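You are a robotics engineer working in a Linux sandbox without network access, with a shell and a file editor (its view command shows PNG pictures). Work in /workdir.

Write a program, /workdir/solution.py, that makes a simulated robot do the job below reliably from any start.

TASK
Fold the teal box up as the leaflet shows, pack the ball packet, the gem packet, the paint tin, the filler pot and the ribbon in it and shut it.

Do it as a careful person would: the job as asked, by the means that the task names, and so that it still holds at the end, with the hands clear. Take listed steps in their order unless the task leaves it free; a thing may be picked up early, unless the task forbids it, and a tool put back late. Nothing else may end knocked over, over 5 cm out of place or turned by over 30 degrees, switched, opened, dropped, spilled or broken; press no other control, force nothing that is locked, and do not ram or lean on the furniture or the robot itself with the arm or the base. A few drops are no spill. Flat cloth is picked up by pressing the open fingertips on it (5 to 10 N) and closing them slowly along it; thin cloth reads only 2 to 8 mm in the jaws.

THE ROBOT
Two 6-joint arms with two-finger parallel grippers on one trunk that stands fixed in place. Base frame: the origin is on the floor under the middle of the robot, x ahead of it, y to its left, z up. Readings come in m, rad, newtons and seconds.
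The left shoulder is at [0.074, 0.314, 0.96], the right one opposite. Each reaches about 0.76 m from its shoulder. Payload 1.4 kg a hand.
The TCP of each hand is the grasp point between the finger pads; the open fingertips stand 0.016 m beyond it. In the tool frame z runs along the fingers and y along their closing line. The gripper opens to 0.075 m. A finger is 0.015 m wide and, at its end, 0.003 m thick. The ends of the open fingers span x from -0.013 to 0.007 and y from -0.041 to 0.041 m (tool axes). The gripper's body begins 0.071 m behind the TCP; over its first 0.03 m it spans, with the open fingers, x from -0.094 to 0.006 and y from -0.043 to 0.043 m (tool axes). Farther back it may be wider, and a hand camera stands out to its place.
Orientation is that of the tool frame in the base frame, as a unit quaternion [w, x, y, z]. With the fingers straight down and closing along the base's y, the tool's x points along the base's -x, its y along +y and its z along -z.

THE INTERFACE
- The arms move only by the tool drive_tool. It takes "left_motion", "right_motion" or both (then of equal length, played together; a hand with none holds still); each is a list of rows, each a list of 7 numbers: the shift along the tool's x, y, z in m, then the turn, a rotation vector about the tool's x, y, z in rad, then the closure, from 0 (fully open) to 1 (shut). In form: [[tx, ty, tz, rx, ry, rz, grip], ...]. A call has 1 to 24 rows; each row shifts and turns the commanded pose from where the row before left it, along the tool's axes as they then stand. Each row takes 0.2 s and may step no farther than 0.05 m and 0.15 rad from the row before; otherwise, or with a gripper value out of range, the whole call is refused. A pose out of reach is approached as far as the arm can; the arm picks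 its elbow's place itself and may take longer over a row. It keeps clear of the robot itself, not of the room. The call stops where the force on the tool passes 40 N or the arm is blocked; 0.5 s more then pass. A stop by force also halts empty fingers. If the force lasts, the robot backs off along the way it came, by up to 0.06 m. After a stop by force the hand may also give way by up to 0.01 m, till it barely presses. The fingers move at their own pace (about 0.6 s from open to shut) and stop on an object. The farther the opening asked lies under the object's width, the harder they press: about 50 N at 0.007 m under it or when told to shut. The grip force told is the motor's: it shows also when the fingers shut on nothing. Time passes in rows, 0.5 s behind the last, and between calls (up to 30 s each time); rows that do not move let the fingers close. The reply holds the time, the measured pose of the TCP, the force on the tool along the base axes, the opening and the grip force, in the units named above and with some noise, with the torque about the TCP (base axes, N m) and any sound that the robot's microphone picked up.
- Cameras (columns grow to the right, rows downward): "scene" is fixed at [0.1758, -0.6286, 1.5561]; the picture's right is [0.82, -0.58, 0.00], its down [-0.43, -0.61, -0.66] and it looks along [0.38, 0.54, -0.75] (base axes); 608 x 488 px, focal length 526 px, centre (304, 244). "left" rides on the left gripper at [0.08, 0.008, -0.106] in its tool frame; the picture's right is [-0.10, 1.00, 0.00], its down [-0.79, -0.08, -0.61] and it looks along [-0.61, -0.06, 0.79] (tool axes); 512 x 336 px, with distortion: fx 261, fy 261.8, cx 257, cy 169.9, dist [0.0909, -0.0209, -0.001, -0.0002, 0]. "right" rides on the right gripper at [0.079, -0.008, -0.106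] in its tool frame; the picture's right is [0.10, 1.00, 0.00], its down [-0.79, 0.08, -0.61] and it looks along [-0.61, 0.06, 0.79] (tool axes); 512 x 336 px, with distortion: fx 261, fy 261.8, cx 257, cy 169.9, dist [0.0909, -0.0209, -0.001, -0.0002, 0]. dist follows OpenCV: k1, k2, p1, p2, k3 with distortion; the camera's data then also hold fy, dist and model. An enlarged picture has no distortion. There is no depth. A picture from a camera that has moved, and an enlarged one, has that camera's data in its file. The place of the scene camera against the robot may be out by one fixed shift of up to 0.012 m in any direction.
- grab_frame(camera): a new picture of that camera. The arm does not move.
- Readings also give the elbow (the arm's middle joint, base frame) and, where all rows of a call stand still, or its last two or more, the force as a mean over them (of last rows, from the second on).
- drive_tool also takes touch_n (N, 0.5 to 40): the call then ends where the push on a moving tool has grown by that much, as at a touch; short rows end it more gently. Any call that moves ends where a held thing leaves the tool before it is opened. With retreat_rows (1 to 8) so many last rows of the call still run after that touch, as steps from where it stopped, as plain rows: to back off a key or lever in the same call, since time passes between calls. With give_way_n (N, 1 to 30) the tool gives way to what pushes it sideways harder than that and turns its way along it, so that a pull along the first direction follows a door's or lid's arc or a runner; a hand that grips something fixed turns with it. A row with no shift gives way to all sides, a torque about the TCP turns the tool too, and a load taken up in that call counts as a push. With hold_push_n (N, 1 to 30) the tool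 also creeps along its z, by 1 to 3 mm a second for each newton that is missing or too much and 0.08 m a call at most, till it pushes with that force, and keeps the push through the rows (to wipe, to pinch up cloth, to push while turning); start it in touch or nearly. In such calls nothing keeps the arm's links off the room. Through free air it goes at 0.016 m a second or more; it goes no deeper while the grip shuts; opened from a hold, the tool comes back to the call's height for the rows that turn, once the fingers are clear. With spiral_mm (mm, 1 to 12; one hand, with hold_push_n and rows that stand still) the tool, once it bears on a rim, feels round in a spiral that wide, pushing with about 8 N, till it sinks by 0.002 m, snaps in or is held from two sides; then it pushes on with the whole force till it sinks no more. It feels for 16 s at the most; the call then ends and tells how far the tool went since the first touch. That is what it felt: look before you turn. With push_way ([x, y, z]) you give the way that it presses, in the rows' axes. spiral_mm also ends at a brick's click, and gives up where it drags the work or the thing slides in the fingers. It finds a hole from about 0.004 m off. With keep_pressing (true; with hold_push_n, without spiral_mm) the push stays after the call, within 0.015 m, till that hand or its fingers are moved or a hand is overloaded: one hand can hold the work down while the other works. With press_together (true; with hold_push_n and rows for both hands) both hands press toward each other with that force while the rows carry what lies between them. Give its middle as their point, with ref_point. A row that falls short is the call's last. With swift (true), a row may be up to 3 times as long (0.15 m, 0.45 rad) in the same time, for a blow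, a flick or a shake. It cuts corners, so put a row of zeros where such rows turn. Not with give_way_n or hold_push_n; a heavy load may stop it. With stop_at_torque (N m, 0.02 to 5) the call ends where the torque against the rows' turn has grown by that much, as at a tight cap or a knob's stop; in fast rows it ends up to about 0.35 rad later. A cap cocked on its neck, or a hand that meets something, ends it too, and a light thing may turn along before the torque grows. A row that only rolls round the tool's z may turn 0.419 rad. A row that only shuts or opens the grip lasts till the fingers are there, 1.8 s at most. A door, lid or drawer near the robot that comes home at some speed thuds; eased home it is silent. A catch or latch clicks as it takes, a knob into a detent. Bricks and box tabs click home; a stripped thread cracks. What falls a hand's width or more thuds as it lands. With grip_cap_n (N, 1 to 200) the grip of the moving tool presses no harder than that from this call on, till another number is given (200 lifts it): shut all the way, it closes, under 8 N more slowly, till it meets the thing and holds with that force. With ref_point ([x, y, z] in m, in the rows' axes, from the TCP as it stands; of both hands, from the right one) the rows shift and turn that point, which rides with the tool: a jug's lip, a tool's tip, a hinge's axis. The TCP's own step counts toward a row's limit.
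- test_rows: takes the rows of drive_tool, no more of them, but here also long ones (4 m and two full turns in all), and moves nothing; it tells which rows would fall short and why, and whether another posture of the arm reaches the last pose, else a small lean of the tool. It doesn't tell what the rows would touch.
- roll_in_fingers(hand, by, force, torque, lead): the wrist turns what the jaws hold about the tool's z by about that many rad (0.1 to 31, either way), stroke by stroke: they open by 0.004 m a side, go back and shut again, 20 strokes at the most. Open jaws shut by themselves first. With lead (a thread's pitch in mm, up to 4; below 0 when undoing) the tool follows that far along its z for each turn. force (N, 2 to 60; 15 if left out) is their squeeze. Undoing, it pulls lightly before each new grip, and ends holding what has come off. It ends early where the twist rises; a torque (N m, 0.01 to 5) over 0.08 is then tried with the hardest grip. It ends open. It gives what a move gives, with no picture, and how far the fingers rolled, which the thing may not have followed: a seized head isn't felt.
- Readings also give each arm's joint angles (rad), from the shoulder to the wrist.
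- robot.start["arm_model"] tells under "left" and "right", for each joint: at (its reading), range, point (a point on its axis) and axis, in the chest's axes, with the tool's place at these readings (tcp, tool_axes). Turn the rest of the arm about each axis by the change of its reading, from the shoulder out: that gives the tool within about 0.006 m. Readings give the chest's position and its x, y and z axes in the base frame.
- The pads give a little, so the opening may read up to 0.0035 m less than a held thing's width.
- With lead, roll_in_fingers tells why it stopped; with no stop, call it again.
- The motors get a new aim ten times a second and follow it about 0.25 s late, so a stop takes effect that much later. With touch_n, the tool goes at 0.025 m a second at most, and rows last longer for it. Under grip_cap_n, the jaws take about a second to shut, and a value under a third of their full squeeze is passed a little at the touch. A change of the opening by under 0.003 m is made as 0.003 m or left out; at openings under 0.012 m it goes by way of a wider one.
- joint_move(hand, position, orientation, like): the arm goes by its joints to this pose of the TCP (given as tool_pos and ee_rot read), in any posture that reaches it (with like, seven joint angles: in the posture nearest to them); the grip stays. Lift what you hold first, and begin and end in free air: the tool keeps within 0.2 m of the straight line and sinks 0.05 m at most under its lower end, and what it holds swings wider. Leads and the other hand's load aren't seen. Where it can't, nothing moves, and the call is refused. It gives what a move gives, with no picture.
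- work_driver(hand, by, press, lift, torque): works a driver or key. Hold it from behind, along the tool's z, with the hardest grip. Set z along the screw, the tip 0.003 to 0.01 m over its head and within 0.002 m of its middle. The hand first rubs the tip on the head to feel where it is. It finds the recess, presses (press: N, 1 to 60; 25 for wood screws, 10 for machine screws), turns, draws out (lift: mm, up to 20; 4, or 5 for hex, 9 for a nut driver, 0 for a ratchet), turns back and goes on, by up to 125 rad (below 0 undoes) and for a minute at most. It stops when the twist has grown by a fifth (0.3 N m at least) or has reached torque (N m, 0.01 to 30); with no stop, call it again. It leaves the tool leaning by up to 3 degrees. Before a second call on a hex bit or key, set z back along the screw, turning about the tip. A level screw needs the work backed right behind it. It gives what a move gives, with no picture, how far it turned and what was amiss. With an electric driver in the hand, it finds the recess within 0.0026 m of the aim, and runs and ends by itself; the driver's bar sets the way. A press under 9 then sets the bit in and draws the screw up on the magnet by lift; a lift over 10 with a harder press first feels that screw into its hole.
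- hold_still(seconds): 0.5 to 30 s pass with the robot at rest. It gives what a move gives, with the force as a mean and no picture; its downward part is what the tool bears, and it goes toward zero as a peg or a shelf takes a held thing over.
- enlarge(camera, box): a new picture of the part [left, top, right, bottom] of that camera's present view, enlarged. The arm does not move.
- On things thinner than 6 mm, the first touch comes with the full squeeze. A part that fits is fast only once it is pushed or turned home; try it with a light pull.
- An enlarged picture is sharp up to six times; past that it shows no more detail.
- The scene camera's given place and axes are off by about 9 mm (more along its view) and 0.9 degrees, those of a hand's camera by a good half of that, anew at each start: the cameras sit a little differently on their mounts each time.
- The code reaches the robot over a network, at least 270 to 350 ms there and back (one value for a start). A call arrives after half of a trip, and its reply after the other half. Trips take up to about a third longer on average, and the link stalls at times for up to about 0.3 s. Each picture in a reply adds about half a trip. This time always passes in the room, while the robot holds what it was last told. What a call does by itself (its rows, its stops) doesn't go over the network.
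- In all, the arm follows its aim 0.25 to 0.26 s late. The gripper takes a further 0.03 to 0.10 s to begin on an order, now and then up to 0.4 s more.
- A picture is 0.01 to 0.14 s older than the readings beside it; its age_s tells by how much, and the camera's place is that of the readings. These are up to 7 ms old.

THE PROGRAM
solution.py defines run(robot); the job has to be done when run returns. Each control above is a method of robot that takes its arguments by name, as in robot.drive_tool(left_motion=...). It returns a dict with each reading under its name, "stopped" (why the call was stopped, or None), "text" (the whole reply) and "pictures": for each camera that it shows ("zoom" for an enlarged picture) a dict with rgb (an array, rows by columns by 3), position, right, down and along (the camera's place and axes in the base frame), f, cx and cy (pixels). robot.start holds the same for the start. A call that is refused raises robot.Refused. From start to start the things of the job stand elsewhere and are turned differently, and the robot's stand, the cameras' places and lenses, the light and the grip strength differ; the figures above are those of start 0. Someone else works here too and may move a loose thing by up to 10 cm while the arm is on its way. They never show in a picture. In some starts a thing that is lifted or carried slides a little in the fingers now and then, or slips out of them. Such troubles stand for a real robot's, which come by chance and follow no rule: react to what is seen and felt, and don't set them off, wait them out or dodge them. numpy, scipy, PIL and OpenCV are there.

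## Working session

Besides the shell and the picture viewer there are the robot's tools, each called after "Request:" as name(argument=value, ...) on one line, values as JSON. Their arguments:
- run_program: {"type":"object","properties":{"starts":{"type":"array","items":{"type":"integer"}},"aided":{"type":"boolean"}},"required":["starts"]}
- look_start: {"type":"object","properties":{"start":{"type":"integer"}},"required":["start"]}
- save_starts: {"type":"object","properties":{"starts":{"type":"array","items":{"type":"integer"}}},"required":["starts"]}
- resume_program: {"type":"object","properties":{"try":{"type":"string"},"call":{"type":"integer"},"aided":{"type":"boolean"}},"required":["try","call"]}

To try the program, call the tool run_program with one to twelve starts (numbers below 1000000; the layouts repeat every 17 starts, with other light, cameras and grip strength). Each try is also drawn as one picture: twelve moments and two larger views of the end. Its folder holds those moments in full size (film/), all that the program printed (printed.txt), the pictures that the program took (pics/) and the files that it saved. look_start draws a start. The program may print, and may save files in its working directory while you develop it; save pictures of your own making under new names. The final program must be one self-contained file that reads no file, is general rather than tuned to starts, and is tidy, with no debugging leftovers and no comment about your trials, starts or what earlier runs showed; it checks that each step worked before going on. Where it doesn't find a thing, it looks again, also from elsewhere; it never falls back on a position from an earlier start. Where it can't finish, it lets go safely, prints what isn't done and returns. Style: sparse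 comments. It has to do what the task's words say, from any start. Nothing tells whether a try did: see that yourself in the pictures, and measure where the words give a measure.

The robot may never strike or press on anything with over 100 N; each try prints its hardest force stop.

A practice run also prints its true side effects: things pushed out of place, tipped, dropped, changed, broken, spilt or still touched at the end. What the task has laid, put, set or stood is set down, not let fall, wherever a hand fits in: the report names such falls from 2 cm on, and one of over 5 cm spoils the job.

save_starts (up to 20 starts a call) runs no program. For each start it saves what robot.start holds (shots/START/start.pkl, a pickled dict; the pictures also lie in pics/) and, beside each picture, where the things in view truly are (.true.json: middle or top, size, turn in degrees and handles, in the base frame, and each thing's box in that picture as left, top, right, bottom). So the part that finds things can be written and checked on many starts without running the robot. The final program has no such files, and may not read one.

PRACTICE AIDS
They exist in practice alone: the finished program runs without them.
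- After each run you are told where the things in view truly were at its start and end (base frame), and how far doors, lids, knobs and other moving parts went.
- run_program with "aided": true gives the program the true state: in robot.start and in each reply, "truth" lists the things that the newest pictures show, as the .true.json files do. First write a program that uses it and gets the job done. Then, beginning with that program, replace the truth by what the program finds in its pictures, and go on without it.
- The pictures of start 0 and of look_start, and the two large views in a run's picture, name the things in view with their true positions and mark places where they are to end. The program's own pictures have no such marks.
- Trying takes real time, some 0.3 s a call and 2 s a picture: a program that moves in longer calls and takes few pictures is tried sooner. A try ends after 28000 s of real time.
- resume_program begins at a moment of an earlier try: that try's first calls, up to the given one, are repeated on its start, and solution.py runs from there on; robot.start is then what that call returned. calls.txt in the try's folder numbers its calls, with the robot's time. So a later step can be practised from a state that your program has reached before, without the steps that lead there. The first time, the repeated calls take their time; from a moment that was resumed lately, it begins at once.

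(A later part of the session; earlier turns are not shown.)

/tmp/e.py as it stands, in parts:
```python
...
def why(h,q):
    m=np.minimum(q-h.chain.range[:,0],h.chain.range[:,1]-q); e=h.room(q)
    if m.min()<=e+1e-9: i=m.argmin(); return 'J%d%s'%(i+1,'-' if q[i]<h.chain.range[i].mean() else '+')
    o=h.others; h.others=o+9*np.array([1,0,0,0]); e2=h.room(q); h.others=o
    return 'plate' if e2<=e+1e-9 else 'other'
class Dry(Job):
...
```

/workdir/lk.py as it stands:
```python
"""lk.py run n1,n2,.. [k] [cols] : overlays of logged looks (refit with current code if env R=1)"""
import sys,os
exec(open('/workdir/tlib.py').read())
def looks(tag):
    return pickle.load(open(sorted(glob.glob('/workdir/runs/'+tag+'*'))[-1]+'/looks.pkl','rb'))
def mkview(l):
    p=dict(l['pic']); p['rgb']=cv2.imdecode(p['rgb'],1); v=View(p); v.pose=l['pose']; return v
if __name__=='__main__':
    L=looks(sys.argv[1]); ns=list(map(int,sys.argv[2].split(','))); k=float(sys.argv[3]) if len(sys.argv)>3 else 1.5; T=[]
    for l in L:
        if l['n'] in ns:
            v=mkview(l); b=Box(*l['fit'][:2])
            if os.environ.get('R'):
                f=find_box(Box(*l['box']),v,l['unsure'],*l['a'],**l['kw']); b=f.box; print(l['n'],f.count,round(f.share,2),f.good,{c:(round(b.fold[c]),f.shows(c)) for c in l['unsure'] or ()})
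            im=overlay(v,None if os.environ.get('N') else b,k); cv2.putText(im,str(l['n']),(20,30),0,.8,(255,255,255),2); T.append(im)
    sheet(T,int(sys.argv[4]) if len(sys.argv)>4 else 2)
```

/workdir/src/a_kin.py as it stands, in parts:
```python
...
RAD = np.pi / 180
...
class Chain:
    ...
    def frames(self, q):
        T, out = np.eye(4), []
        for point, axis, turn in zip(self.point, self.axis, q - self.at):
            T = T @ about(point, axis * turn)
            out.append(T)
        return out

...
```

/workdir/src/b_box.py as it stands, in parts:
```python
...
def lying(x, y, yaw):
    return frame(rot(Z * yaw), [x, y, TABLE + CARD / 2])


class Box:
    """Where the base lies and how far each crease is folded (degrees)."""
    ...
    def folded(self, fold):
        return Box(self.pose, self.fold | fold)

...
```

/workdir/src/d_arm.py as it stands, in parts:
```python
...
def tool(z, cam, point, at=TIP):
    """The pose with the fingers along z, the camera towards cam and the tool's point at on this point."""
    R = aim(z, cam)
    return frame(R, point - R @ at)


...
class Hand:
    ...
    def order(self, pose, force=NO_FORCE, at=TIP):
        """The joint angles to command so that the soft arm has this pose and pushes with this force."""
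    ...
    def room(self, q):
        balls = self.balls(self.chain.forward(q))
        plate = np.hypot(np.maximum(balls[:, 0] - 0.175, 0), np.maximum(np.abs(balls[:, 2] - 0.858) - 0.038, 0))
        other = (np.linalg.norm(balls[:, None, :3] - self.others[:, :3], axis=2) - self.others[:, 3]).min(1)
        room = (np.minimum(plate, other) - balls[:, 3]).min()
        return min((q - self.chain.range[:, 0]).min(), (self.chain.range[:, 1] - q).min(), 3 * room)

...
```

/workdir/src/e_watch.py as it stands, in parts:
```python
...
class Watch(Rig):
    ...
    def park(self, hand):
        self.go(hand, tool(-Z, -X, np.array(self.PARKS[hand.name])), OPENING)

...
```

```bash
cd /workdir && cat dev.py mk.py o.py cl.sh calls.py /tmp/h1.py; ls runs | tail -20
```

```text
# ---- dev harness
import pickle, io, contextlib, traceback, base64, zlib, time, sys
np.set_printoptions(suppress=True, linewidth=200, precision=1)
TN={'right side':'near','left side':'far','right front ear':'near front ear','left front ear':'far front ear','right back ear':'near back ear','left back ear':'far back ear','front wall':'front','wall top':'top','inner wall':'inner','back wall':'back','lid':'lid','lid flap':'flap','right lid wing':'near wing','left lid wing':'far wing'}
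def short(n): return ''.join(w[0] for w in n.split()) if ' ' in n else n
def dump(o):
    if isinstance(o,(Hand,Chain,Box,Ground,Rig)) or type(o).__name__ in('Item',): return ('OBJ',type(o).__name__,{k:dump(v) for k,v in o.__dict__.items() if k not in('robot','left','right')})
    if isinstance(o,list): return [dump(x) for x in o]
    if isinstance(o,dict): return {k:dump(v) for k,v in o.items()}
    return o
def load(o):
    if isinstance(o,tuple) and len(o)==3 and isinstance(o[0],str) and o[0]=='OBJ':
        c=globals()[o[1]]; x=c.__new__(c); x.__dict__.update({k:load(v) for k,v in o[2].items()}); return x
    if isinstance(o,list): return [load(x) for x in o]
    if isinstance(o,dict): return {k:load(v) for k,v in o.items()}
    return o
class Spy:
    def __init__(s,robot,n=0): s.r=robot; s.start=robot.start; s.Refused=robot.Refused; s.n=n; s.T={}; s.now={}; s.calls=[]; s.pic=None; s.t=0; s.upd(robot.start)
    def upd(s,r):
        if 'truth' in r: s.now={t['name']:t for t in r['truth']}; s.T.update(s.now)
        s.t=r.get('t',s.t)
    def folds(s): return {TN[k[9:]]:t['now'] for k,t in s.now.items() if k[9:] in TN}
    def __getattr__(s,name):
        def call(**kw):
            s.n+=1; r=getattr(s.r,name)(**kw); s.upd(r)
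            if r.get('pictures'): s.pic=r['pictures']
            odd=[l for l in r.get('text','').split('\n') if l.startswith(('stopped','heard')) or 'out of reach' in l]
            if odd: print('  ! #%d'%s.n,' | '.join(odd).replace('; the commanded pose is now the measured one','')[:220])
            s.calls.append((s.n,name,kw,{k:v for k,v in r.items() if k not in('pictures','text')}))
            return r
        return call
def state(spy,box=None):
    b=spy.T.get('teal box'); out=''
    if b:
        out='T(%.3f %.3f %.0f%s)'%(*b['centre'][:2],b['yaw']%360-180,' tilt%d'%b['tilt'] if b['tilt'] else '')
        if box: out+=' e(%.0f %.0f %.1f z%.1f)'%((box.spot[0]-b['centre'][0])*1e3,(box.spot[1]-b['centre'][1])*1e3,box.spot[2]/RAD-(b['yaw']%360-180),(box.pose[2,3]-TABLE-CARD/2)*1e3)
    F=spy.folds()
    for n in CREASES:
        t=F.get(n); m=box.fold[n] if box else None
        if box is None:
            if t is not None and abs(t)>3: out+=' %s %.0f'%(short(n),t)
        elif (t is not None and abs(t-m)>3) or n in state.watch: out+=' %s %.0f/%s'%(short(n),m,'%.0f'%t if t is not None else '?')
    return out
state.watch=()
LOOKS=[]; _find=find_box
def find_box(box,view,unsure=None,*a,**kw):
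    t0=time.process_time(); fit=_find(box,view,unsure,*a,**kw); spy=JOB.robot; state.watch=tuple(unsure or ())
    cam=list(spy.pic)[0]; ok=fit.good and all(fit.shows(c) for c in unsure or ())
    if VERBOSE>1 or not ok or unsure: print(' look #%d %s n%d %.2f%s'%(spy.n,cam[0],fit.count,fit.share,'' if ok else ' BAD' if not fit.good else ' UNSHOWN'),state(spy,fit.box))
    pic=dict(spy.pic[cam]); pic['rgb']=cv2.imencode('.png',np.asarray(pic['rgb'],'u1'))[1]
    LOOKS.append(dict(n=spy.n,cam=cam,pic=pic,pose=view.pose,box=(box.pose,box.fold),unsure=unsure,a=a,kw=kw,fit=(fit.box.pose,fit.box.fold,fit.count,fit.share,ok),truth=dict(spy.now),T=dict(spy.T)))
    return fit
def say(*a):
    print('  #%d'%JOB.robot.n,*a,state(JOB.robot))
_cal=Hand.calibrate
def cal(self,s,spot,lee):
    r=_cal(self,s,spot,lee)
    if len(s)>4: print(' cal',self.name,len(s),'miss',r[1]*1e3,'dq',self.errors[:6]/RAD,'base',self.errors[6:9]*1e3,'cam',self.errors[9:12]*1e3)
    return r
Hand.calibrate=cal
def traced(cls,*names):
    for n in names:
        def f(self,*a,_f=getattr(cls,n),_n=n,**k):
            r=_f(self,*a,**k); say(_n); return r
        setattr(cls,n,f)
traced(Builder,'roll_over','press_home')
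VERBOSE=1; RESUME=[]; UNTIL=99; HOOK=None
def run(robot):
    global JOB
    with open('out.txt','w') as o, contextlib.redirect_stdout(o):
        try:
            if RESUME:
                C=[pickle.loads(zlib.decompress(base64.b64decode(r))) for r in RESUME]; C=[(n,k,load(d)) for n,k,d in C]
                n,k,JOB=min(C,key=lambda c:sum(np.linalg.norm(h.read[:3,3]-robot.start[h.name+'_tool_pos']) for h in c[2].hands)); JOB.robot=Spy(robot,n); JOB.left,JOB.right=JOB.hands
            else: k=0; JOB=Job(Spy(robot))
            spy=JOB.robot; steps=JOB.steps()
            if HOOK: HOOK(JOB)
            for i in range(k,min(UNTIL,len(steps))):
                print('==',i,steps[i][0],'#%d t=%.0f'%(spy.n,spy.t)); ok=JOB.attempt(*steps[i])
                if i==0: print('edge',JOB.ground.edge,np.round(JOB.flat_spot(),3).tolist(),np.round(JOB.tray_spot(),3).tolist())
                if not ok: print('GAVE UP'); break
                pickle.dump((spy.n,i+1,dump(JOB)),open('state%d.pkl'%(i+1),'wb'))
            else:
                if UNTIL>len(steps): JOB.withdraw()
            print('== end #%d t=%.0f'%(spy.n,spy.t),state(spy))
        except Exception: traceback.print_exc(file=o)
        pickle.dump(LOOKS,open('looks.pkl','wb')); pickle.dump(JOB.robot.calls,open('calls.pkl','wb'))
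#!/usr/bin/env python3
"""mk.py [-r run state] [-u until] [-v level] [extra.py]: dev build; mk.py final: plain build"""
import sys,glob,base64,zlib,pickle,py_compile
a=sys.argv[1:]; s=''.join(open(f).read() for f in sorted(glob.glob('/workdir/src/*.py')))
if a!=['final']:
    s+=open('/workdir/dev.py').read()
    while a:
        k=a.pop(0)
        if k=='-r':
            pre=a.pop(0); st=a.pop(0)
            for run in sorted(glob.glob('/workdir/runs/'+pre+'*')):
                if not glob.glob(run+'/state%s.pkl'%st): continue
                b=open(run+'/state%s.pkl'%st,'rb').read()
                s+='RESUME.append(%r)\n'%base64.b64encode(zlib.compress(b)).decode(); print('resume',run,'call',pickle.loads(b)[0])
        elif k=='-u': s+='UNTIL=%s\n'%a.pop(0)
        elif k=='-v': s+='VERBOSE=%s\n'%a.pop(0)
        else: s+=open(k).read()
open('/workdir/solution.py','w').write(s); py_compile.compile('/workdir/solution.py',doraise=True)
import sys,glob,re
"""o.py RUN [from step] : compact log"""
for run in sorted(glob.glob('/workdir/runs/'+sys.argv[1]+'*')):
    k=int(sys.argv[2]) if len(sys.argv)>2 else 0; on=k==0; left=0; print('####',run[14:])
    for l in open(run+'/out.txt'):
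        l=l.rstrip(); m=re.match(r'== (\d+)',l)
        if m: on=int(m[1])>=k
        if not on or l.startswith(' cal'): continue
        if 'left the tool' in l: left+=1; continue
        l=re.sub(r' \(the readings are.*|; the commanded.*|approached as far as the arm can','',l).replace('stopped in ','').replace('the force on the tool passed its limit','FORCE')
        l=re.sub(r'T\(\S+ \S+ \S+\) (?=e)','',l).replace(' look ',' ')
        print(l[:170]+(' ~%d'%left if left else '')); left=0
#!/bin/bash
# cl.sh RUN a b hand names...
python3 /workdir/calls.py "$@" | sed "s/right front ear/nfe/;s/left front ear/ffe/;s/ wall//g;s/wall //g;s/'//g;s/  */ /g;s/drive //" | cut -c1-200
import sys
exec(open('/workdir/tlib.py').read())
run=sorted(glob.glob('/workdir/runs/'+sys.argv[1]+'*'))[-1]; a,b=map(int,sys.argv[2:4]); h=sys.argv[4] if len(sys.argv)>4 else 'right'; names=sys.argv[5:]
C=pickle.load(open(run+'/calls.pkl','rb'))
for n,name,kw,r in C:
    if a<=n<=b and h+'_tool_pos' in r and (name!='drive_tool' or h+'_motion' in kw):
        T=read_pose(r,h); t={x['name']:x for x in r.get('truth',[])}; bx=t.get('teal box',{})
        rows=kw.get(h+'_motion',[])
        print(n,name[:5],len(rows),'ask %.1f'%(75*(1-rows[-1][6])) if rows else '','w %.1f %.0fN'%(r[h+'_gripper_width']*1e3,r[h+'_gripper_force']),apply(T,TIP)*1e3,'z',(T[:3,2]*100).round().astype(int),'F',np.round(r[h+'_ft_force']).astype(int),bx.get('centre'),bx.get('tilt') or '',{k[9:]:x['now'] for k,x in t.items() if 'now' in x and (k[9:] in names if names else abs(x['now'])>2)})
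def HOOK(J):
    if J.held is not None and not isinstance(J.held,tuple): J.held=('near',J.held); J.box=J.box.folded({'near':89})
def _tray(self):
    if self.held is None:
        self.take_side(self.HOLD, lying(*self.tray_spot()))
    self.park(self.left)
    self.slide(self.tray_spot())
    self.roll_over(); self.press_home()
Builder.tray=_tray
Job.attempt=lambda s,n,f:(f(),True)[1]
054_start7
055_start0
055_start12
055_start3
055_start5
056_start12
056_start3
056_start5
056_start7
057_start7
058_start12
058_start3
058_start5
059_start12
060_start3
061_start5
062_start12
063_start12
064_start12
065_start12
```

```bash
cd /workdir && cat glib.py tlib.py sub.py; cat /tmp/e.py; python3 o.py 058 4
```

```text
exec(open('/workdir/lk.py').read().split("if __"+"name__")[0])
src=open('/workdir/dev.py').read(); exec(src[src.index('def load'):src.index('class Spy')])
def picture(p):
    d=json.load(open(p[:-4]+'.json')); d['rgb']=cv2.imread(p)[:,:,::-1]; return d
def rundir(s): return sorted(glob.glob('/workdir/runs/'+s+'*'))[-1]
def job(s,k): 
    J=load(pickle.load(open(rundir(s)+'/state%d.pkl'%k,'rb'))[2]); J.left,J.right=J.hands; return J
import pickle,sys,glob,time,json
for f in sorted(glob.glob('/workdir/src/*.py')): exec(open(f).read())
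np.set_printoptions(suppress=True,linewidth=200,precision=1)
def overlay(view,box,k=2,gamma=.7):
    im=cv2.resize((255*(view.rgb/255)**gamma).astype('u1'),None,fx=k,fy=k,interpolation=cv2.INTER_CUBIC)
    if box is not None:
        r=Rim(box,view); off=r.offsets(view,2)
        for p,o in zip(r.uv,off): cv2.circle(im,tuple(((p+.5)*k).astype(int)),1,(255,255,0) if abs(o)<1.2 else (255,0,0),-1)
    return im
def sheet(T,C=3,name='t'):
    H=max(t.shape[0] for t in T); W=max(t.shape[1] for t in T)
    T=[np.pad(t,((0,H-t.shape[0]),(0,W-t.shape[1]),(0,0))) for t in T]; C=min(C,len(T))
    while len(T)%C: T.append(T[0]*0)
    cv2.imwrite(f'/workdir/pics/{name}.png',np.vstack([np.hstack(T[i:i+C]) for i in range(0,len(T),C)])[:,:,::-1])
def shot_truth(s):
    T={}
    for f in glob.glob(f'/workdir/shots/{s}/pics/*.true.json'):
        d=json.load(open(f))
        for t in (d if isinstance(d,list) else d['things']): T[t['name']]=t
    return T
def sub(f,a,b):
    f='/workdir/'+(f if '.' in f else [x for x in __import__('glob').glob('src/'+f+'_*',root_dir='/workdir')][0])
    s=open(f).read(); assert s.count(a)>=1,(f,a); open(f,'w').write(s.replace(a,b))
exec(open('/workdir/tlib.py').read())
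import inspect
np.set_printoptions(precision=2)
class R: pass
r=R(); r.start=pickle.load(open('shots/7/start.pkl','rb'))
def why(h,q):
    m=np.minimum(q-h.chain.range[:,0],h.chain.range[:,1]-q); e=h.room(q)
    if m.min()<=e+1e-9: i=m.argmin(); return 'J%d%s'%(i+1,'-' if q[i]<h.chain.range[i].mean() else '+')
    o=h.others; h.others=o+9*np.array([1,0,0,0]); e2=h.room(q); h.others=o
    return 'plate' if e2<=e+1e-9 else 'other'
class Dry(Job):
    log={}
    def play(s,hand,steps,cap=200):
        fr=[f for f in inspect.stack(0)[1:] if f.function not in('move','travel','go','grip','hover','carry','turn')][0]
        for q,w in steps:
            e=hand.room(q); k=(s.tag,hand.name[0],fr.function)
            if e<s.log.get(k,(9,))[0]: s.log[k]=(e,why(hand,q),fr.lineno)
        hand.told=hand.read=hand.chain.forward(steps[-1][0]); hand.opening=max(.002,steps[-1][1])
        for h,o in (s.hands,s.hands[::-1]): h.others=o.balls(o.read)
    def wait(s,t): pass
    def anchor(s,h): pass
    def look(s,h):
        s.box=s.box.folded({k:{'ear':85,'ont':36,'ack':25,'ing':min(88,s.box.fold[k]+30),'lap':min(65,s.box.fold[k]+30)}.get(k[-3:],80) if k not in SIDES else 80 for k in s.unsure}); s.unsure={}; return True
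    def ear(s,name,*a): s.tag=name; Job.ear(s,name,*a)
    def crease(s,name,*a): s.tag=name; Job.crease(s,name,*a)
    def press_home(s):
        try: Job.press_home(s)
        except Trouble: pass
def dry(a,b,steps=slice(3,8),lim=.04):
    j=Dry(r); j.log={}; j.box=Box(lying(*a),{'near':78,'far':78}); j.flat_spot=lambda s=0:a; j.tray_spot=lambda s=0:b; j.tag='park'; j.park(j.left); j.park(j.right)
    for n,f in j.steps()[steps]:
        j.tag=n; f()
    print(a,b,'; '.join('%s/%s/%s %.2f %s'%(k[0].replace('the ',''),k[1],k[2],v[0],v[1]) for k,v in j.log.items() if v[0]<lim))
    return j
if __name__=='__main__':
  for a,b in (((.41,-.17),(.40,-.03)),((.40,-.17),(.44,-.03)),((.38,-.17),(.385,-.03)),((.41,-.30),(.40,-.19)),((.41,-.24),(.40,-.12))): dry((*a,0),(*b,0))
#### 058_start12
== 4 the front wall #262 t=585
 #283 l n136 0.96 UNSHOWN e(-2 -5 -0.2 z0.3) front 31/30 near 55/89
 #286 l n213 0.89 e(-2 -7 -0.6 z0.4) front 29/29 near 88/89
== 5 the inner wall #286 t=637
  ! #287 right hand out of reach, : row 6 (row 6: the arm would meet the other arm; short by 0.012 m and 0.0 rad)
Trouble with the inner wall: the arm can't reach the pose
  ! #291 right hand out of reach, : row 1 (row 1: the arm would meet the other arm; short by 0.011 m and 0.0 rad)
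The right hand can't withdraw: the arm can't reach the pose
  #325 roll_over T(0.409 -0.013 1 tilt3) front 86 top 36 inner 87 near 88 nfe 89 nbe 88 far 85 ffe 89 ~2
Trouble with the inner wall: the tabs don't click ~1
 #374 r n53 0.41 BAD e(-8 -5 -0.8 z1.0) inner 103/74 near 88/81 nfe 90/80 far 89/80
 #376 r n93 0.54 BAD e(-3 -6 -0.5 z2.5) inner 103/74 near 85/81 nfe 90/80 far 89/80 ffe 90/81
 #378 r n118 0.45 BAD e(-5 -4 -0.9 z1.0) front 88/45 inner 103/74 near 87/81 nfe 90/80 far 89/80 ffe 90/81
 #380 r n114 0.52 BAD e(2 -5 -1.0 z2.6) front 89/45 inner 103/74 near 89/81 nfe 90/80 far 87/80 ffe 90/81
 #382 r n152 0.57 BAD e(-1 -7 -1.1 z-0.0) front 90/45 top 76/31 inner 103/74 near 89/81 nfe 90/80 ffe 90/81
  ! #405 left hand out of reach, : row 1 (row 1: the arm would meet the other arm; short by 0.01 m and 0.0 rad)
Trouble with the inner wall: the arm can't reach the pose
  ! #406 right hand out of reach, : row 1 (row 1: the arm would meet the other arm; short by 0.005 m and 0.017 rad)
The right hand can't withdraw: the arm can't reach the pose
 #414 r n117 0.77 e(-0 -8 -0.9 z1.7) inner 103/74 near 80/80 nfe 90/80 far 83/80
  ! #434 left hand out of reach, : row 1 (row 1: the arm would meet the other arm; short by 0.007 m and 0.017 rad)
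Trouble with the inner wall: the arm can't reach the pose
  ! #435 right hand out of reach, : row 1 (row 1: the arm would meet the other arm; short by 0.004 m and 0.017 rad)
The right hand can't withdraw: the arm can't reach the pose
GAVE UP
== end #440 t=934 T(0.396 -0.018 5) front 41 inner 74 near 81 nfe 80 nbe 88 far 80 fbe 87
#### 058_start3
== 4 the front wall #279 t=600
 #291 r n90 0.97 e(9 -8 -0.5 z-0.4) near 81/81
 #312 l n140 0.85 UNSHOWN e(13 -9 -0.4 z1.1) front 31/28 top 1/6 near 66/87
 #313 s n196 0.96 UNSHOWN e(9 -8 -1.0 z-3.6) front -3/28 top 0/6 near 65/87
 #314 s n196 0.97 UNSHOWN e(9 -8 -0.9 z-3.0) front -3/28 top 0/6 near 65/87
Trouble with the front wall: the box can't be made out
 #322 r n154 0.98 UNSHOWN e(10 -8 0.0 z-1.5) front 30/26 near 80/81
 #324 r n100 0.93 e(8 -8 -0.1 z-0.8) front 30/26 top 1/6 near 81/81
 #345 l n131 0.83 UNSHOWN e(12 -8 -0.6 z0.5) front 34/31 top 1/6 near 70/89 nfe 78/83
 #346 s n287 0.98 e(7 -8 -0.8 z0.1) front 32/31 top 1/6 near 65/89 nfe 78/83
 #347 s n285 0.98 e(6 -8 -0.8 z0.3) front 32/31 top 1/6 near 66/89 nfe 78/83
Trouble with the front wall: the box can't be made out
== 5 the inner wall #352 t=759
 #355 r n153 0.97 UNSHOWN e(10 -8 -0.7 z-1.3) front 34/31 near 80/81
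 #357 r n93 0.87 UNSHOWN e(7 -8 -0.8 z-0.2) front 35/31 top 1/6 near 82/81
 #359 r n157 0.92 e(7 -7 -0.9 z-0.9) front 35/31 top 1/6 near 81/81
  #392 roll_over T(0.363 -0.177 0 tilt1) front 55 top 31 inner 74 near 89 nfe 87 nbe 85 far 81 ffe 82 fbe 87 ~4
  ! #407 left hand out of reach, : row 5 (row 5: the arm would meet the other arm; short by 0.01 m and 0.035 rad)
Trouble with the inner wall: the arm can't reach the pose
  ! #409 right hand out of reach, : row 1 (row 1: the arm would meet the other arm; short by 0.005 m and 0.035 rad)
The right hand can't withdraw: the arm can't reach the pose
 #417 r n66 0.55 BAD e(8 -12 -0.8 z3.1) inner 103/72 near 86/81 nfe 90/76 far 88/81
 #419 r n95 0.57 BAD e(10 -9 -0.7 z2.4) inner 103/72 near 89/81 nfe 90/76 far 86/81 ffe 90/80
 #423 r n73 0.59 BAD e(4 -11 -0.8 z1.6) inner 103/72 near 87/81 nfe 90/76
  ! #449 left hand out of reach, : row 5 (row 5: the arm would meet the other arm; short by 0.014 m and 0.035 rad)
Trouble with the inner wall: the arm can't reach the pose
  ! #450 right hand out of reach, : row 1 (row 1: the arm would meet the other arm; short by 0.004 m and 0.017 rad) | row 1 (left hand): FORCE at 40 N (t
The right hand can't withdraw: row 1 (left hand): FORCE at 40 N
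 #458 r n114 0.82 e(11 -9 -1.1 z-1.7) inner 103/72 near 81/81 nfe 90/77
  ! #483 left hand out of reach, : row 4 (row 4: the arm would meet the other arm; short by 0.004 m and 0.017 rad)
Trouble with the inner wall: the arm can't reach the pose
  ! #485 right hand out of reach, : row 1 (row 1: the arm would meet the other arm; short by 0.01 m and 0.0 rad)
The right hand can't withdraw: the arm can't reach the pose
 #493 r n112 0.77 e(7 -12 -0.7 z-0.4) inner 103/72 near 84/81 nfe 90/77 nbe 85/80
  ! #516 left hand out of reach, : row 5 (row 5: the arm would meet the other arm; short by 0.014 m and 0.035 rad)
Trouble with the inner wall: the arm can't reach the pose
  ! #518 right hand out of reach, : row 1 (row 1: the arm would meet the other arm; short by 0.01 m and 0.0 rad)
The right hand can't withdraw: the arm can't reach the pose
GAVE UP
== end #522 t=1065 T(0.346 -0.162 3) front 17 near 80 nfe 62 nbe 80 far 80 fbe 87
#### 058_start5
== 4 the front wall #239 t=558
 #259 l n135 0.95 UNSHOWN e(16 -5 0.4 z0.3) front 33/32 near 58/89
 #262 l n231 0.93 e(16 -6 0.1 z0.6) front 30/31 near 88/89
== 5 the inner wall #262 t=611
  ! #263 right hand out of reach, : row 6 (row 6: the arm would meet the other arm; short by 0.007 m and 0.0 rad)
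Trouble with the inner wall: the arm can't reach the pose
  ! #266 right hand out of reach, : row 2 (row 2: the arm would meet the other arm; short by 0.011 m and 0.0 rad)
The right hand can't withdraw: the arm can't reach the pose
  #299 roll_over T(0.377 -0.041 -1 tilt1) front 52 top 49 inner 61 near 89 nfe 86 nbe 87 far 82 ffe 83 fbe 88 ~1
  ! #311 left hand out of reach, : row 1 (row 1: the arm would meet the other arm; short by 0.007 m and 0.017 rad)
Trouble with the inner wall: the arm can't reach the pose
  ! #314 right hand out of reach, : row 1 (row 1: the arm would meet the other arm; short by 0.012 m and 0.0 rad)
The right hand can't withdraw: the arm can't reach the pose
  ! #342 left hand out of reach, : row 1 (row 1: the arm would meet the other arm; short by 0.01 m and 0.017 rad)
Trouble with the inner wall: the arm can't reach the pose
  ! #344 right hand out of reach, : row 1 (row 1: the arm would meet the other arm; short by 0.011 m and 0.0 rad)
The right hand can't withdraw: the arm can't reach the pose
 #351 r n98 0.82 e(15 -6 0.1 z1.3) front 87/50 top 75/50 inner 103/61 near 82/82 nfe 90/82 far 87/81
  ! #369 left hand out of reach, : row 1 (row 1: the arm would meet the other arm; short by 0.005 m and 0.0 rad)
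Trouble with the inner wall: the arm can't reach the pose
  ! #370 right hand out of reach, : row 1 (row 1: the arm would meet the other arm; short by 0.003 m and 0.017 rad)
The right hand can't withdraw: the arm can't reach the pose
GAVE UP
== end #374 t=812 T(0.378 -0.040 -1) front 50 top 50 inner 61 near 82 nfe 83 nbe 87 far 81 fbe 88
```

```bash
cd /workdir && cat > /tmp/r1.py <<'E'
exec(open('/tmp/e.py').read().split("if __name__")[0])
j=Dry(r); j.log={}; j.tag='p'; j.park(j.left); j.park(j.right)
def grip(box,front,top,x,lean,cam):
    F=box.folded({'front':front,'top':top}).frames['top']
    return F@tool([np.sin(lean*RAD),-np.cos(lean*RAD),0],cam,np.array([x,.1412,0]))
for hand in (j.left,j.right):
  for spot in ((.40,-.03),(.44,-.03),(.38,-.12),(.37,-.18),(.40,-.17),(.41,-.30)):
    box=Box(lying(*spot,0))
    print(hand.name,spot)
    for x,lean in ((0,0),(0,15),(0,30),(-.04,0),(-.04,15),(-.04,30)):
        o=[]
        for f,t in ((28,0),(45,0),(86,0),(30,90),(25,105),(20,120),(50,100)):
            q=hand.order(grip(box,f,t,x,lean,-X)); o.append('%5.2f %-5s'%(hand.room(q),why(hand,q)))
        print('  ',x,lean,*o)
E
python3 /tmp/r1.py
```

```text
left (0.4, -0.03)
   0 0  0.38 plate  0.38 plate  0.39 plate  0.15 J4+   -0.13 J4+   -0.43 J4+   -0.62 J4+  
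   0 15  0.30 plate  0.30 plate  0.30 plate  0.30 plate  0.30 plate  0.05 J4+   -0.50 J4+  
   0 30  0.20 plate  0.23 plate  0.24 plate  0.23 plate  0.23 plate  0.24 plate  0.03 J4+  
   -0.04 0  0.26 plate  0.26 plate  0.27 plate  0.26 plate  0.05 J4+   -0.24 J4+   -0.64 J4+  
   -0.04 15  0.17 plate  0.18 plate  0.18 plate  0.18 plate  0.17 plate  0.13 J4+   -0.36 J4+  
   -0.04 30  0.08 plate  0.11 plate  0.12 plate  0.11 plate  0.11 plate  0.12 plate  0.04 J4+  
left (0.44, -0.03)
   0 0  0.45 J5-    0.50 plate  0.50 J4+   -0.14 J3-   -0.29 J4+   -0.40 J4+   -0.60 J4+  
   0 15  0.42 plate  0.42 plate  0.42 plate  0.42 plate  0.23 J4+   -0.18 J4+   -0.46 J4+  
   0 30  0.29 plate  0.36 plate  0.36 plate  0.35 plate  0.35 plate  0.36 plate -0.01 J4+  
   -0.04 0  0.38 plate  0.38 plate  0.39 plate  0.15 J4+   -0.13 J4+   -0.43 J4+   -0.62 J4+  
   -0.04 15  0.30 plate  0.30 plate  0.30 plate  0.30 plate  0.30 plate  0.05 J4+   -0.50 J4+  
   -0.04 30  0.20 plate  0.23 plate  0.24 plate  0.23 plate  0.23 plate  0.24 plate  0.03 J4+  
left (0.38, -0.12)
   0 0  0.32 plate  0.32 plate  0.33 plate -0.26 J4+   -0.38 J4+   -0.50 J4+   -0.68 J4+  
   0 15  0.24 plate  0.24 plate  0.24 plate  0.18 J4+   -0.26 J3-   -0.39 J4+   -0.60 J4+  
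   0 30  0.15 plate  0.17 plate  0.18 plate  0.17 plate  0.17 plate -0.13 J4+   -0.49 J4+  
   -0.04 0  0.20 plate  0.20 plate  0.21 plate -0.10 J4+   -0.40 J4+   -0.52 J4+   -0.69 J4+  
   -0.04 15  0.12 plate  0.12 plate  0.12 plate  0.12 plate -0.06 J4+   -0.43 J4+   -0.63 J4+  
   -0.04 30  0.03 plate  0.05 plate  0.06 plate  0.05 plate  0.05 plate -0.04 J4+   -0.54 J4+  
left (0.37, -0.18)
   0 0  0.29 plate  0.30 plate  0.25 J3-   -0.29 J4+   -0.40 J4+   -0.53 J4+   -0.71 J4+  
   0 15  0.21 plate  0.21 plate  0.21 plate -0.26 J3-   -0.30 J4+   -0.44 J4+   -0.64 J4+  
   0 30  0.13 plate  0.15 plate  0.15 plate  0.14 plate -0.26 J3-   -0.33 J4+   -0.55 J4+  
   -0.04 0  0.17 plate  0.17 plate  0.18 plate -0.30 J4+   -0.42 J4+   -0.54 J4+   -0.72 J4+  
   -0.04 15  0.09 plate  0.09 plate  0.09 plate -0.26 J3-   -0.34 J4+   -0.47 J4+   -0.66 J4+  
   -0.04 30  0.02 plate  0.02 plate  0.03 plate  0.02 plate -0.26 J3-   -0.39 J4+   -0.60 J4+  
left (0.4, -0.17)
   0 0  0.38 plate  0.39 plate -0.06 J3-   -0.27 J4+   -0.39 J4+   -0.51 J4+   -0.69 J4+  
   0 15  0.30 plate  0.30 plate  0.30 plate -0.26 J3-   -0.27 J4+   -0.41 J4+   -0.61 J4+  
   0 30  0.19 plate  0.24 plate  0.24 plate  0.20 J3-   -0.26 J3-   -0.27 J4+   -0.51 J4+  
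   -0.04 0  0.26 plate  0.26 plate  0.27 plate -0.29 J4+   -0.41 J4+   -0.53 J4+   -0.71 J4+  
   -0.04 15  0.18 plate  0.18 plate  0.18 plate -0.26 J3-   -0.31 J4+   -0.44 J4+   -0.64 J4+  
   -0.04 30  0.10 plate  0.11 plate  0.12 plate  0.11 plate -0.26 J3-   -0.34 J4+   -0.56 J4+  
left (0.41, -0.3)
   0 0  0.41 plate  0.42 plate -0.26 J3-   -0.29 J4+   -0.42 J4+   -0.55 J4+   -0.73 J4+  
   0 15  0.33 plate  0.33 plate -0.26 J3-   -0.26 J3-   -0.32 J4+   -0.47 J4+   -0.66 J4+  
   0 30  0.21 plate  0.27 plate -0.26 J3-   -0.26 J3-   -0.26 J3-   -0.36 J4+   -0.58 J4+  
   -0.04 0  0.29 plate  0.30 plate -0.26 J3-   -0.31 J4+   -0.44 J4+   -0.57 J4+   -0.74 J4+  
   -0.04 15  0.21 plate  0.21 plate -0.26 J3-   -0.26 J3-   -0.35 J4+   -0.49 J4+   -0.69 J4+  
   -0.04 30  0.12 plate  0.15 plate -0.26 J3-   -0.26 J3-   -0.26 J3-   -0.41 J4+   -0.62 J4+  
right (0.4, -0.03)
   0 0 -0.72 J4+   -0.50 J4+   -0.26 J3-    0.39 plate  0.39 plate  0.39 plate  0.38 plate
   0 15 -0.65 J4+   -0.40 J4+    0.30 plate  0.30 plate  0.30 plate  0.30 plate  0.30 plate
   0 30 -0.56 J4+   -0.28 J4+    0.24 plate  0.24 plate  0.24 plate  0.23 plate  0.21 plate
   -0.04 0 -0.73 J4+   -0.51 J4+    0.24 J4+    0.27 plate  0.27 plate  0.26 plate  0.26 plate
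   -0.04 15 -0.67 J4+   -0.43 J4+    0.18 plate  0.18 plate  0.18 plate  0.18 plate  0.18 plate
   -0.04 30 -0.60 J4+   -0.33 J4+    0.12 plate  0.12 plate  0.12 plate  0.13 plate  0.11 plate
right (0.44, -0.03)
   0 0 -0.71 J4+   -0.48 J4+   -0.26 J3-    0.49 J3-    0.51 plate  0.51 plate  0.51 plate
   0 15 -0.63 J4+   -0.37 J4+    0.13 J3-    0.42 plate  0.42 plate  0.42 plate  0.42 plate
   0 30 -0.51 J4+   -0.26 J3-    0.36 plate  0.36 plate  0.36 plate  0.31 plate  0.29 plate
   -0.04 0 -0.72 J4+   -0.50 J4+   -0.26 J3-    0.39 plate  0.39 plate  0.39 plate  0.38 plate
   -0.04 15 -0.65 J4+   -0.40 J4+    0.30 plate  0.30 plate  0.30 plate  0.30 plate  0.30 plate
   -0.04 30 -0.56 J4+   -0.28 J4+    0.24 plate  0.24 plate  0.24 plate  0.23 plate  0.21 plate
right (0.38, -0.12)
   0 0 -0.69 J4+   -0.47 J4+    0.33 plate  0.33 plate  0.32 plate  0.32 plate  0.32 plate
   0 15 -0.61 J4+   -0.37 J4+    0.24 plate  0.24 plate  0.24 plate  0.24 plate  0.24 plate
   0 30 -0.51 J4+   -0.17 J4+    0.18 plate  0.18 plate  0.18 plate  0.18 plate  0.16 plate
   -0.04 0 -0.70 J4+   -0.49 J4+    0.21 plate  0.20 plate  0.20 plate  0.20 plate  0.20 plate
   -0.04 15 -0.64 J4+   -0.41 J4+    0.12 plate  0.12 plate  0.12 plate  0.12 plate  0.12 plate
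   -0.04 30 -0.56 J4+   -0.04 J4+    0.06 plate  0.06 plate  0.06 plate  0.07 plate  0.04 plate
right (0.37, -0.18)
   0 0 -0.66 J4+   -0.45 J4+    0.30 plate  0.29 plate  0.29 plate  0.29 plate  0.29 plate
   0 15 -0.58 J4+   -0.07 J4+    0.21 plate  0.21 plate  0.21 plate  0.21 plate  0.21 plate
   0 30 -0.46 J4+    0.14 plate  0.15 plate  0.15 plate  0.15 plate  0.15 plate  0.12 plate
   -0.04 0 -0.68 J4+   -0.34 J4+    0.18 plate  0.17 plate  0.17 plate  0.17 plate  0.17 plate
   -0.04 15 -0.61 J4+    0.02 J4+    0.09 plate  0.09 plate  0.09 plate  0.08 plate  0.08 plate
   -0.04 30 -0.29 J4+    0.02 plate  0.03 plate  0.02 plate  0.03 plate  0.03 plate  0.00 plate
right (0.4, -0.17)
   0 0 -0.66 J4+   -0.44 J4+    0.39 plate  0.38 plate  0.38 plate  0.38 plate  0.38 plate
   0 15 -0.56 J4+   -0.31 J4+    0.30 plate  0.30 plate  0.30 plate  0.30 plate  0.30 plate
   0 30 -0.42 J4+    0.23 plate  0.24 plate  0.24 plate  0.24 plate  0.23 plate  0.21 plate
   -0.04 0 -0.67 J4+   -0.46 J4+    0.27 plate  0.26 plate  0.26 plate  0.26 plate  0.26 plate
   -0.04 15 -0.59 J4+   -0.11 J4+    0.18 plate  0.18 plate  0.18 plate  0.18 plate  0.17 plate
   -0.04 30 -0.49 J4+    0.11 plate  0.12 plate  0.12 plate  0.12 plate  0.12 plate  0.09 plate
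right (0.41, -0.3)
   0 0 -0.54 J4+    0.04 J4+    0.42 plate  0.41 plate  0.41 plate  0.41 plate  0.41 plate
   0 15 -0.02 J4+    0.33 plate  0.33 plate  0.33 plate  0.33 plate  0.33 plate  0.33 plate
   0 30  0.27 plate  0.26 plate  0.27 plate  0.27 plate  0.26 plate  0.27 plate  0.26 plate
   -0.04 0 -0.31 J4+    0.16 J4+    0.30 plate  0.29 plate  0.29 plate  0.29 plate  0.29 plate
   -0.04 15  0.05 J4+    0.20 plate  0.21 plate  0.21 plate  0.21 plate  0.20 plate  0.20 plate
   -0.04 30  0.15 plate  0.14 plate  0.15 plate  0.14 plate  0.14 plate  0.15 plate  0.14 plate
```

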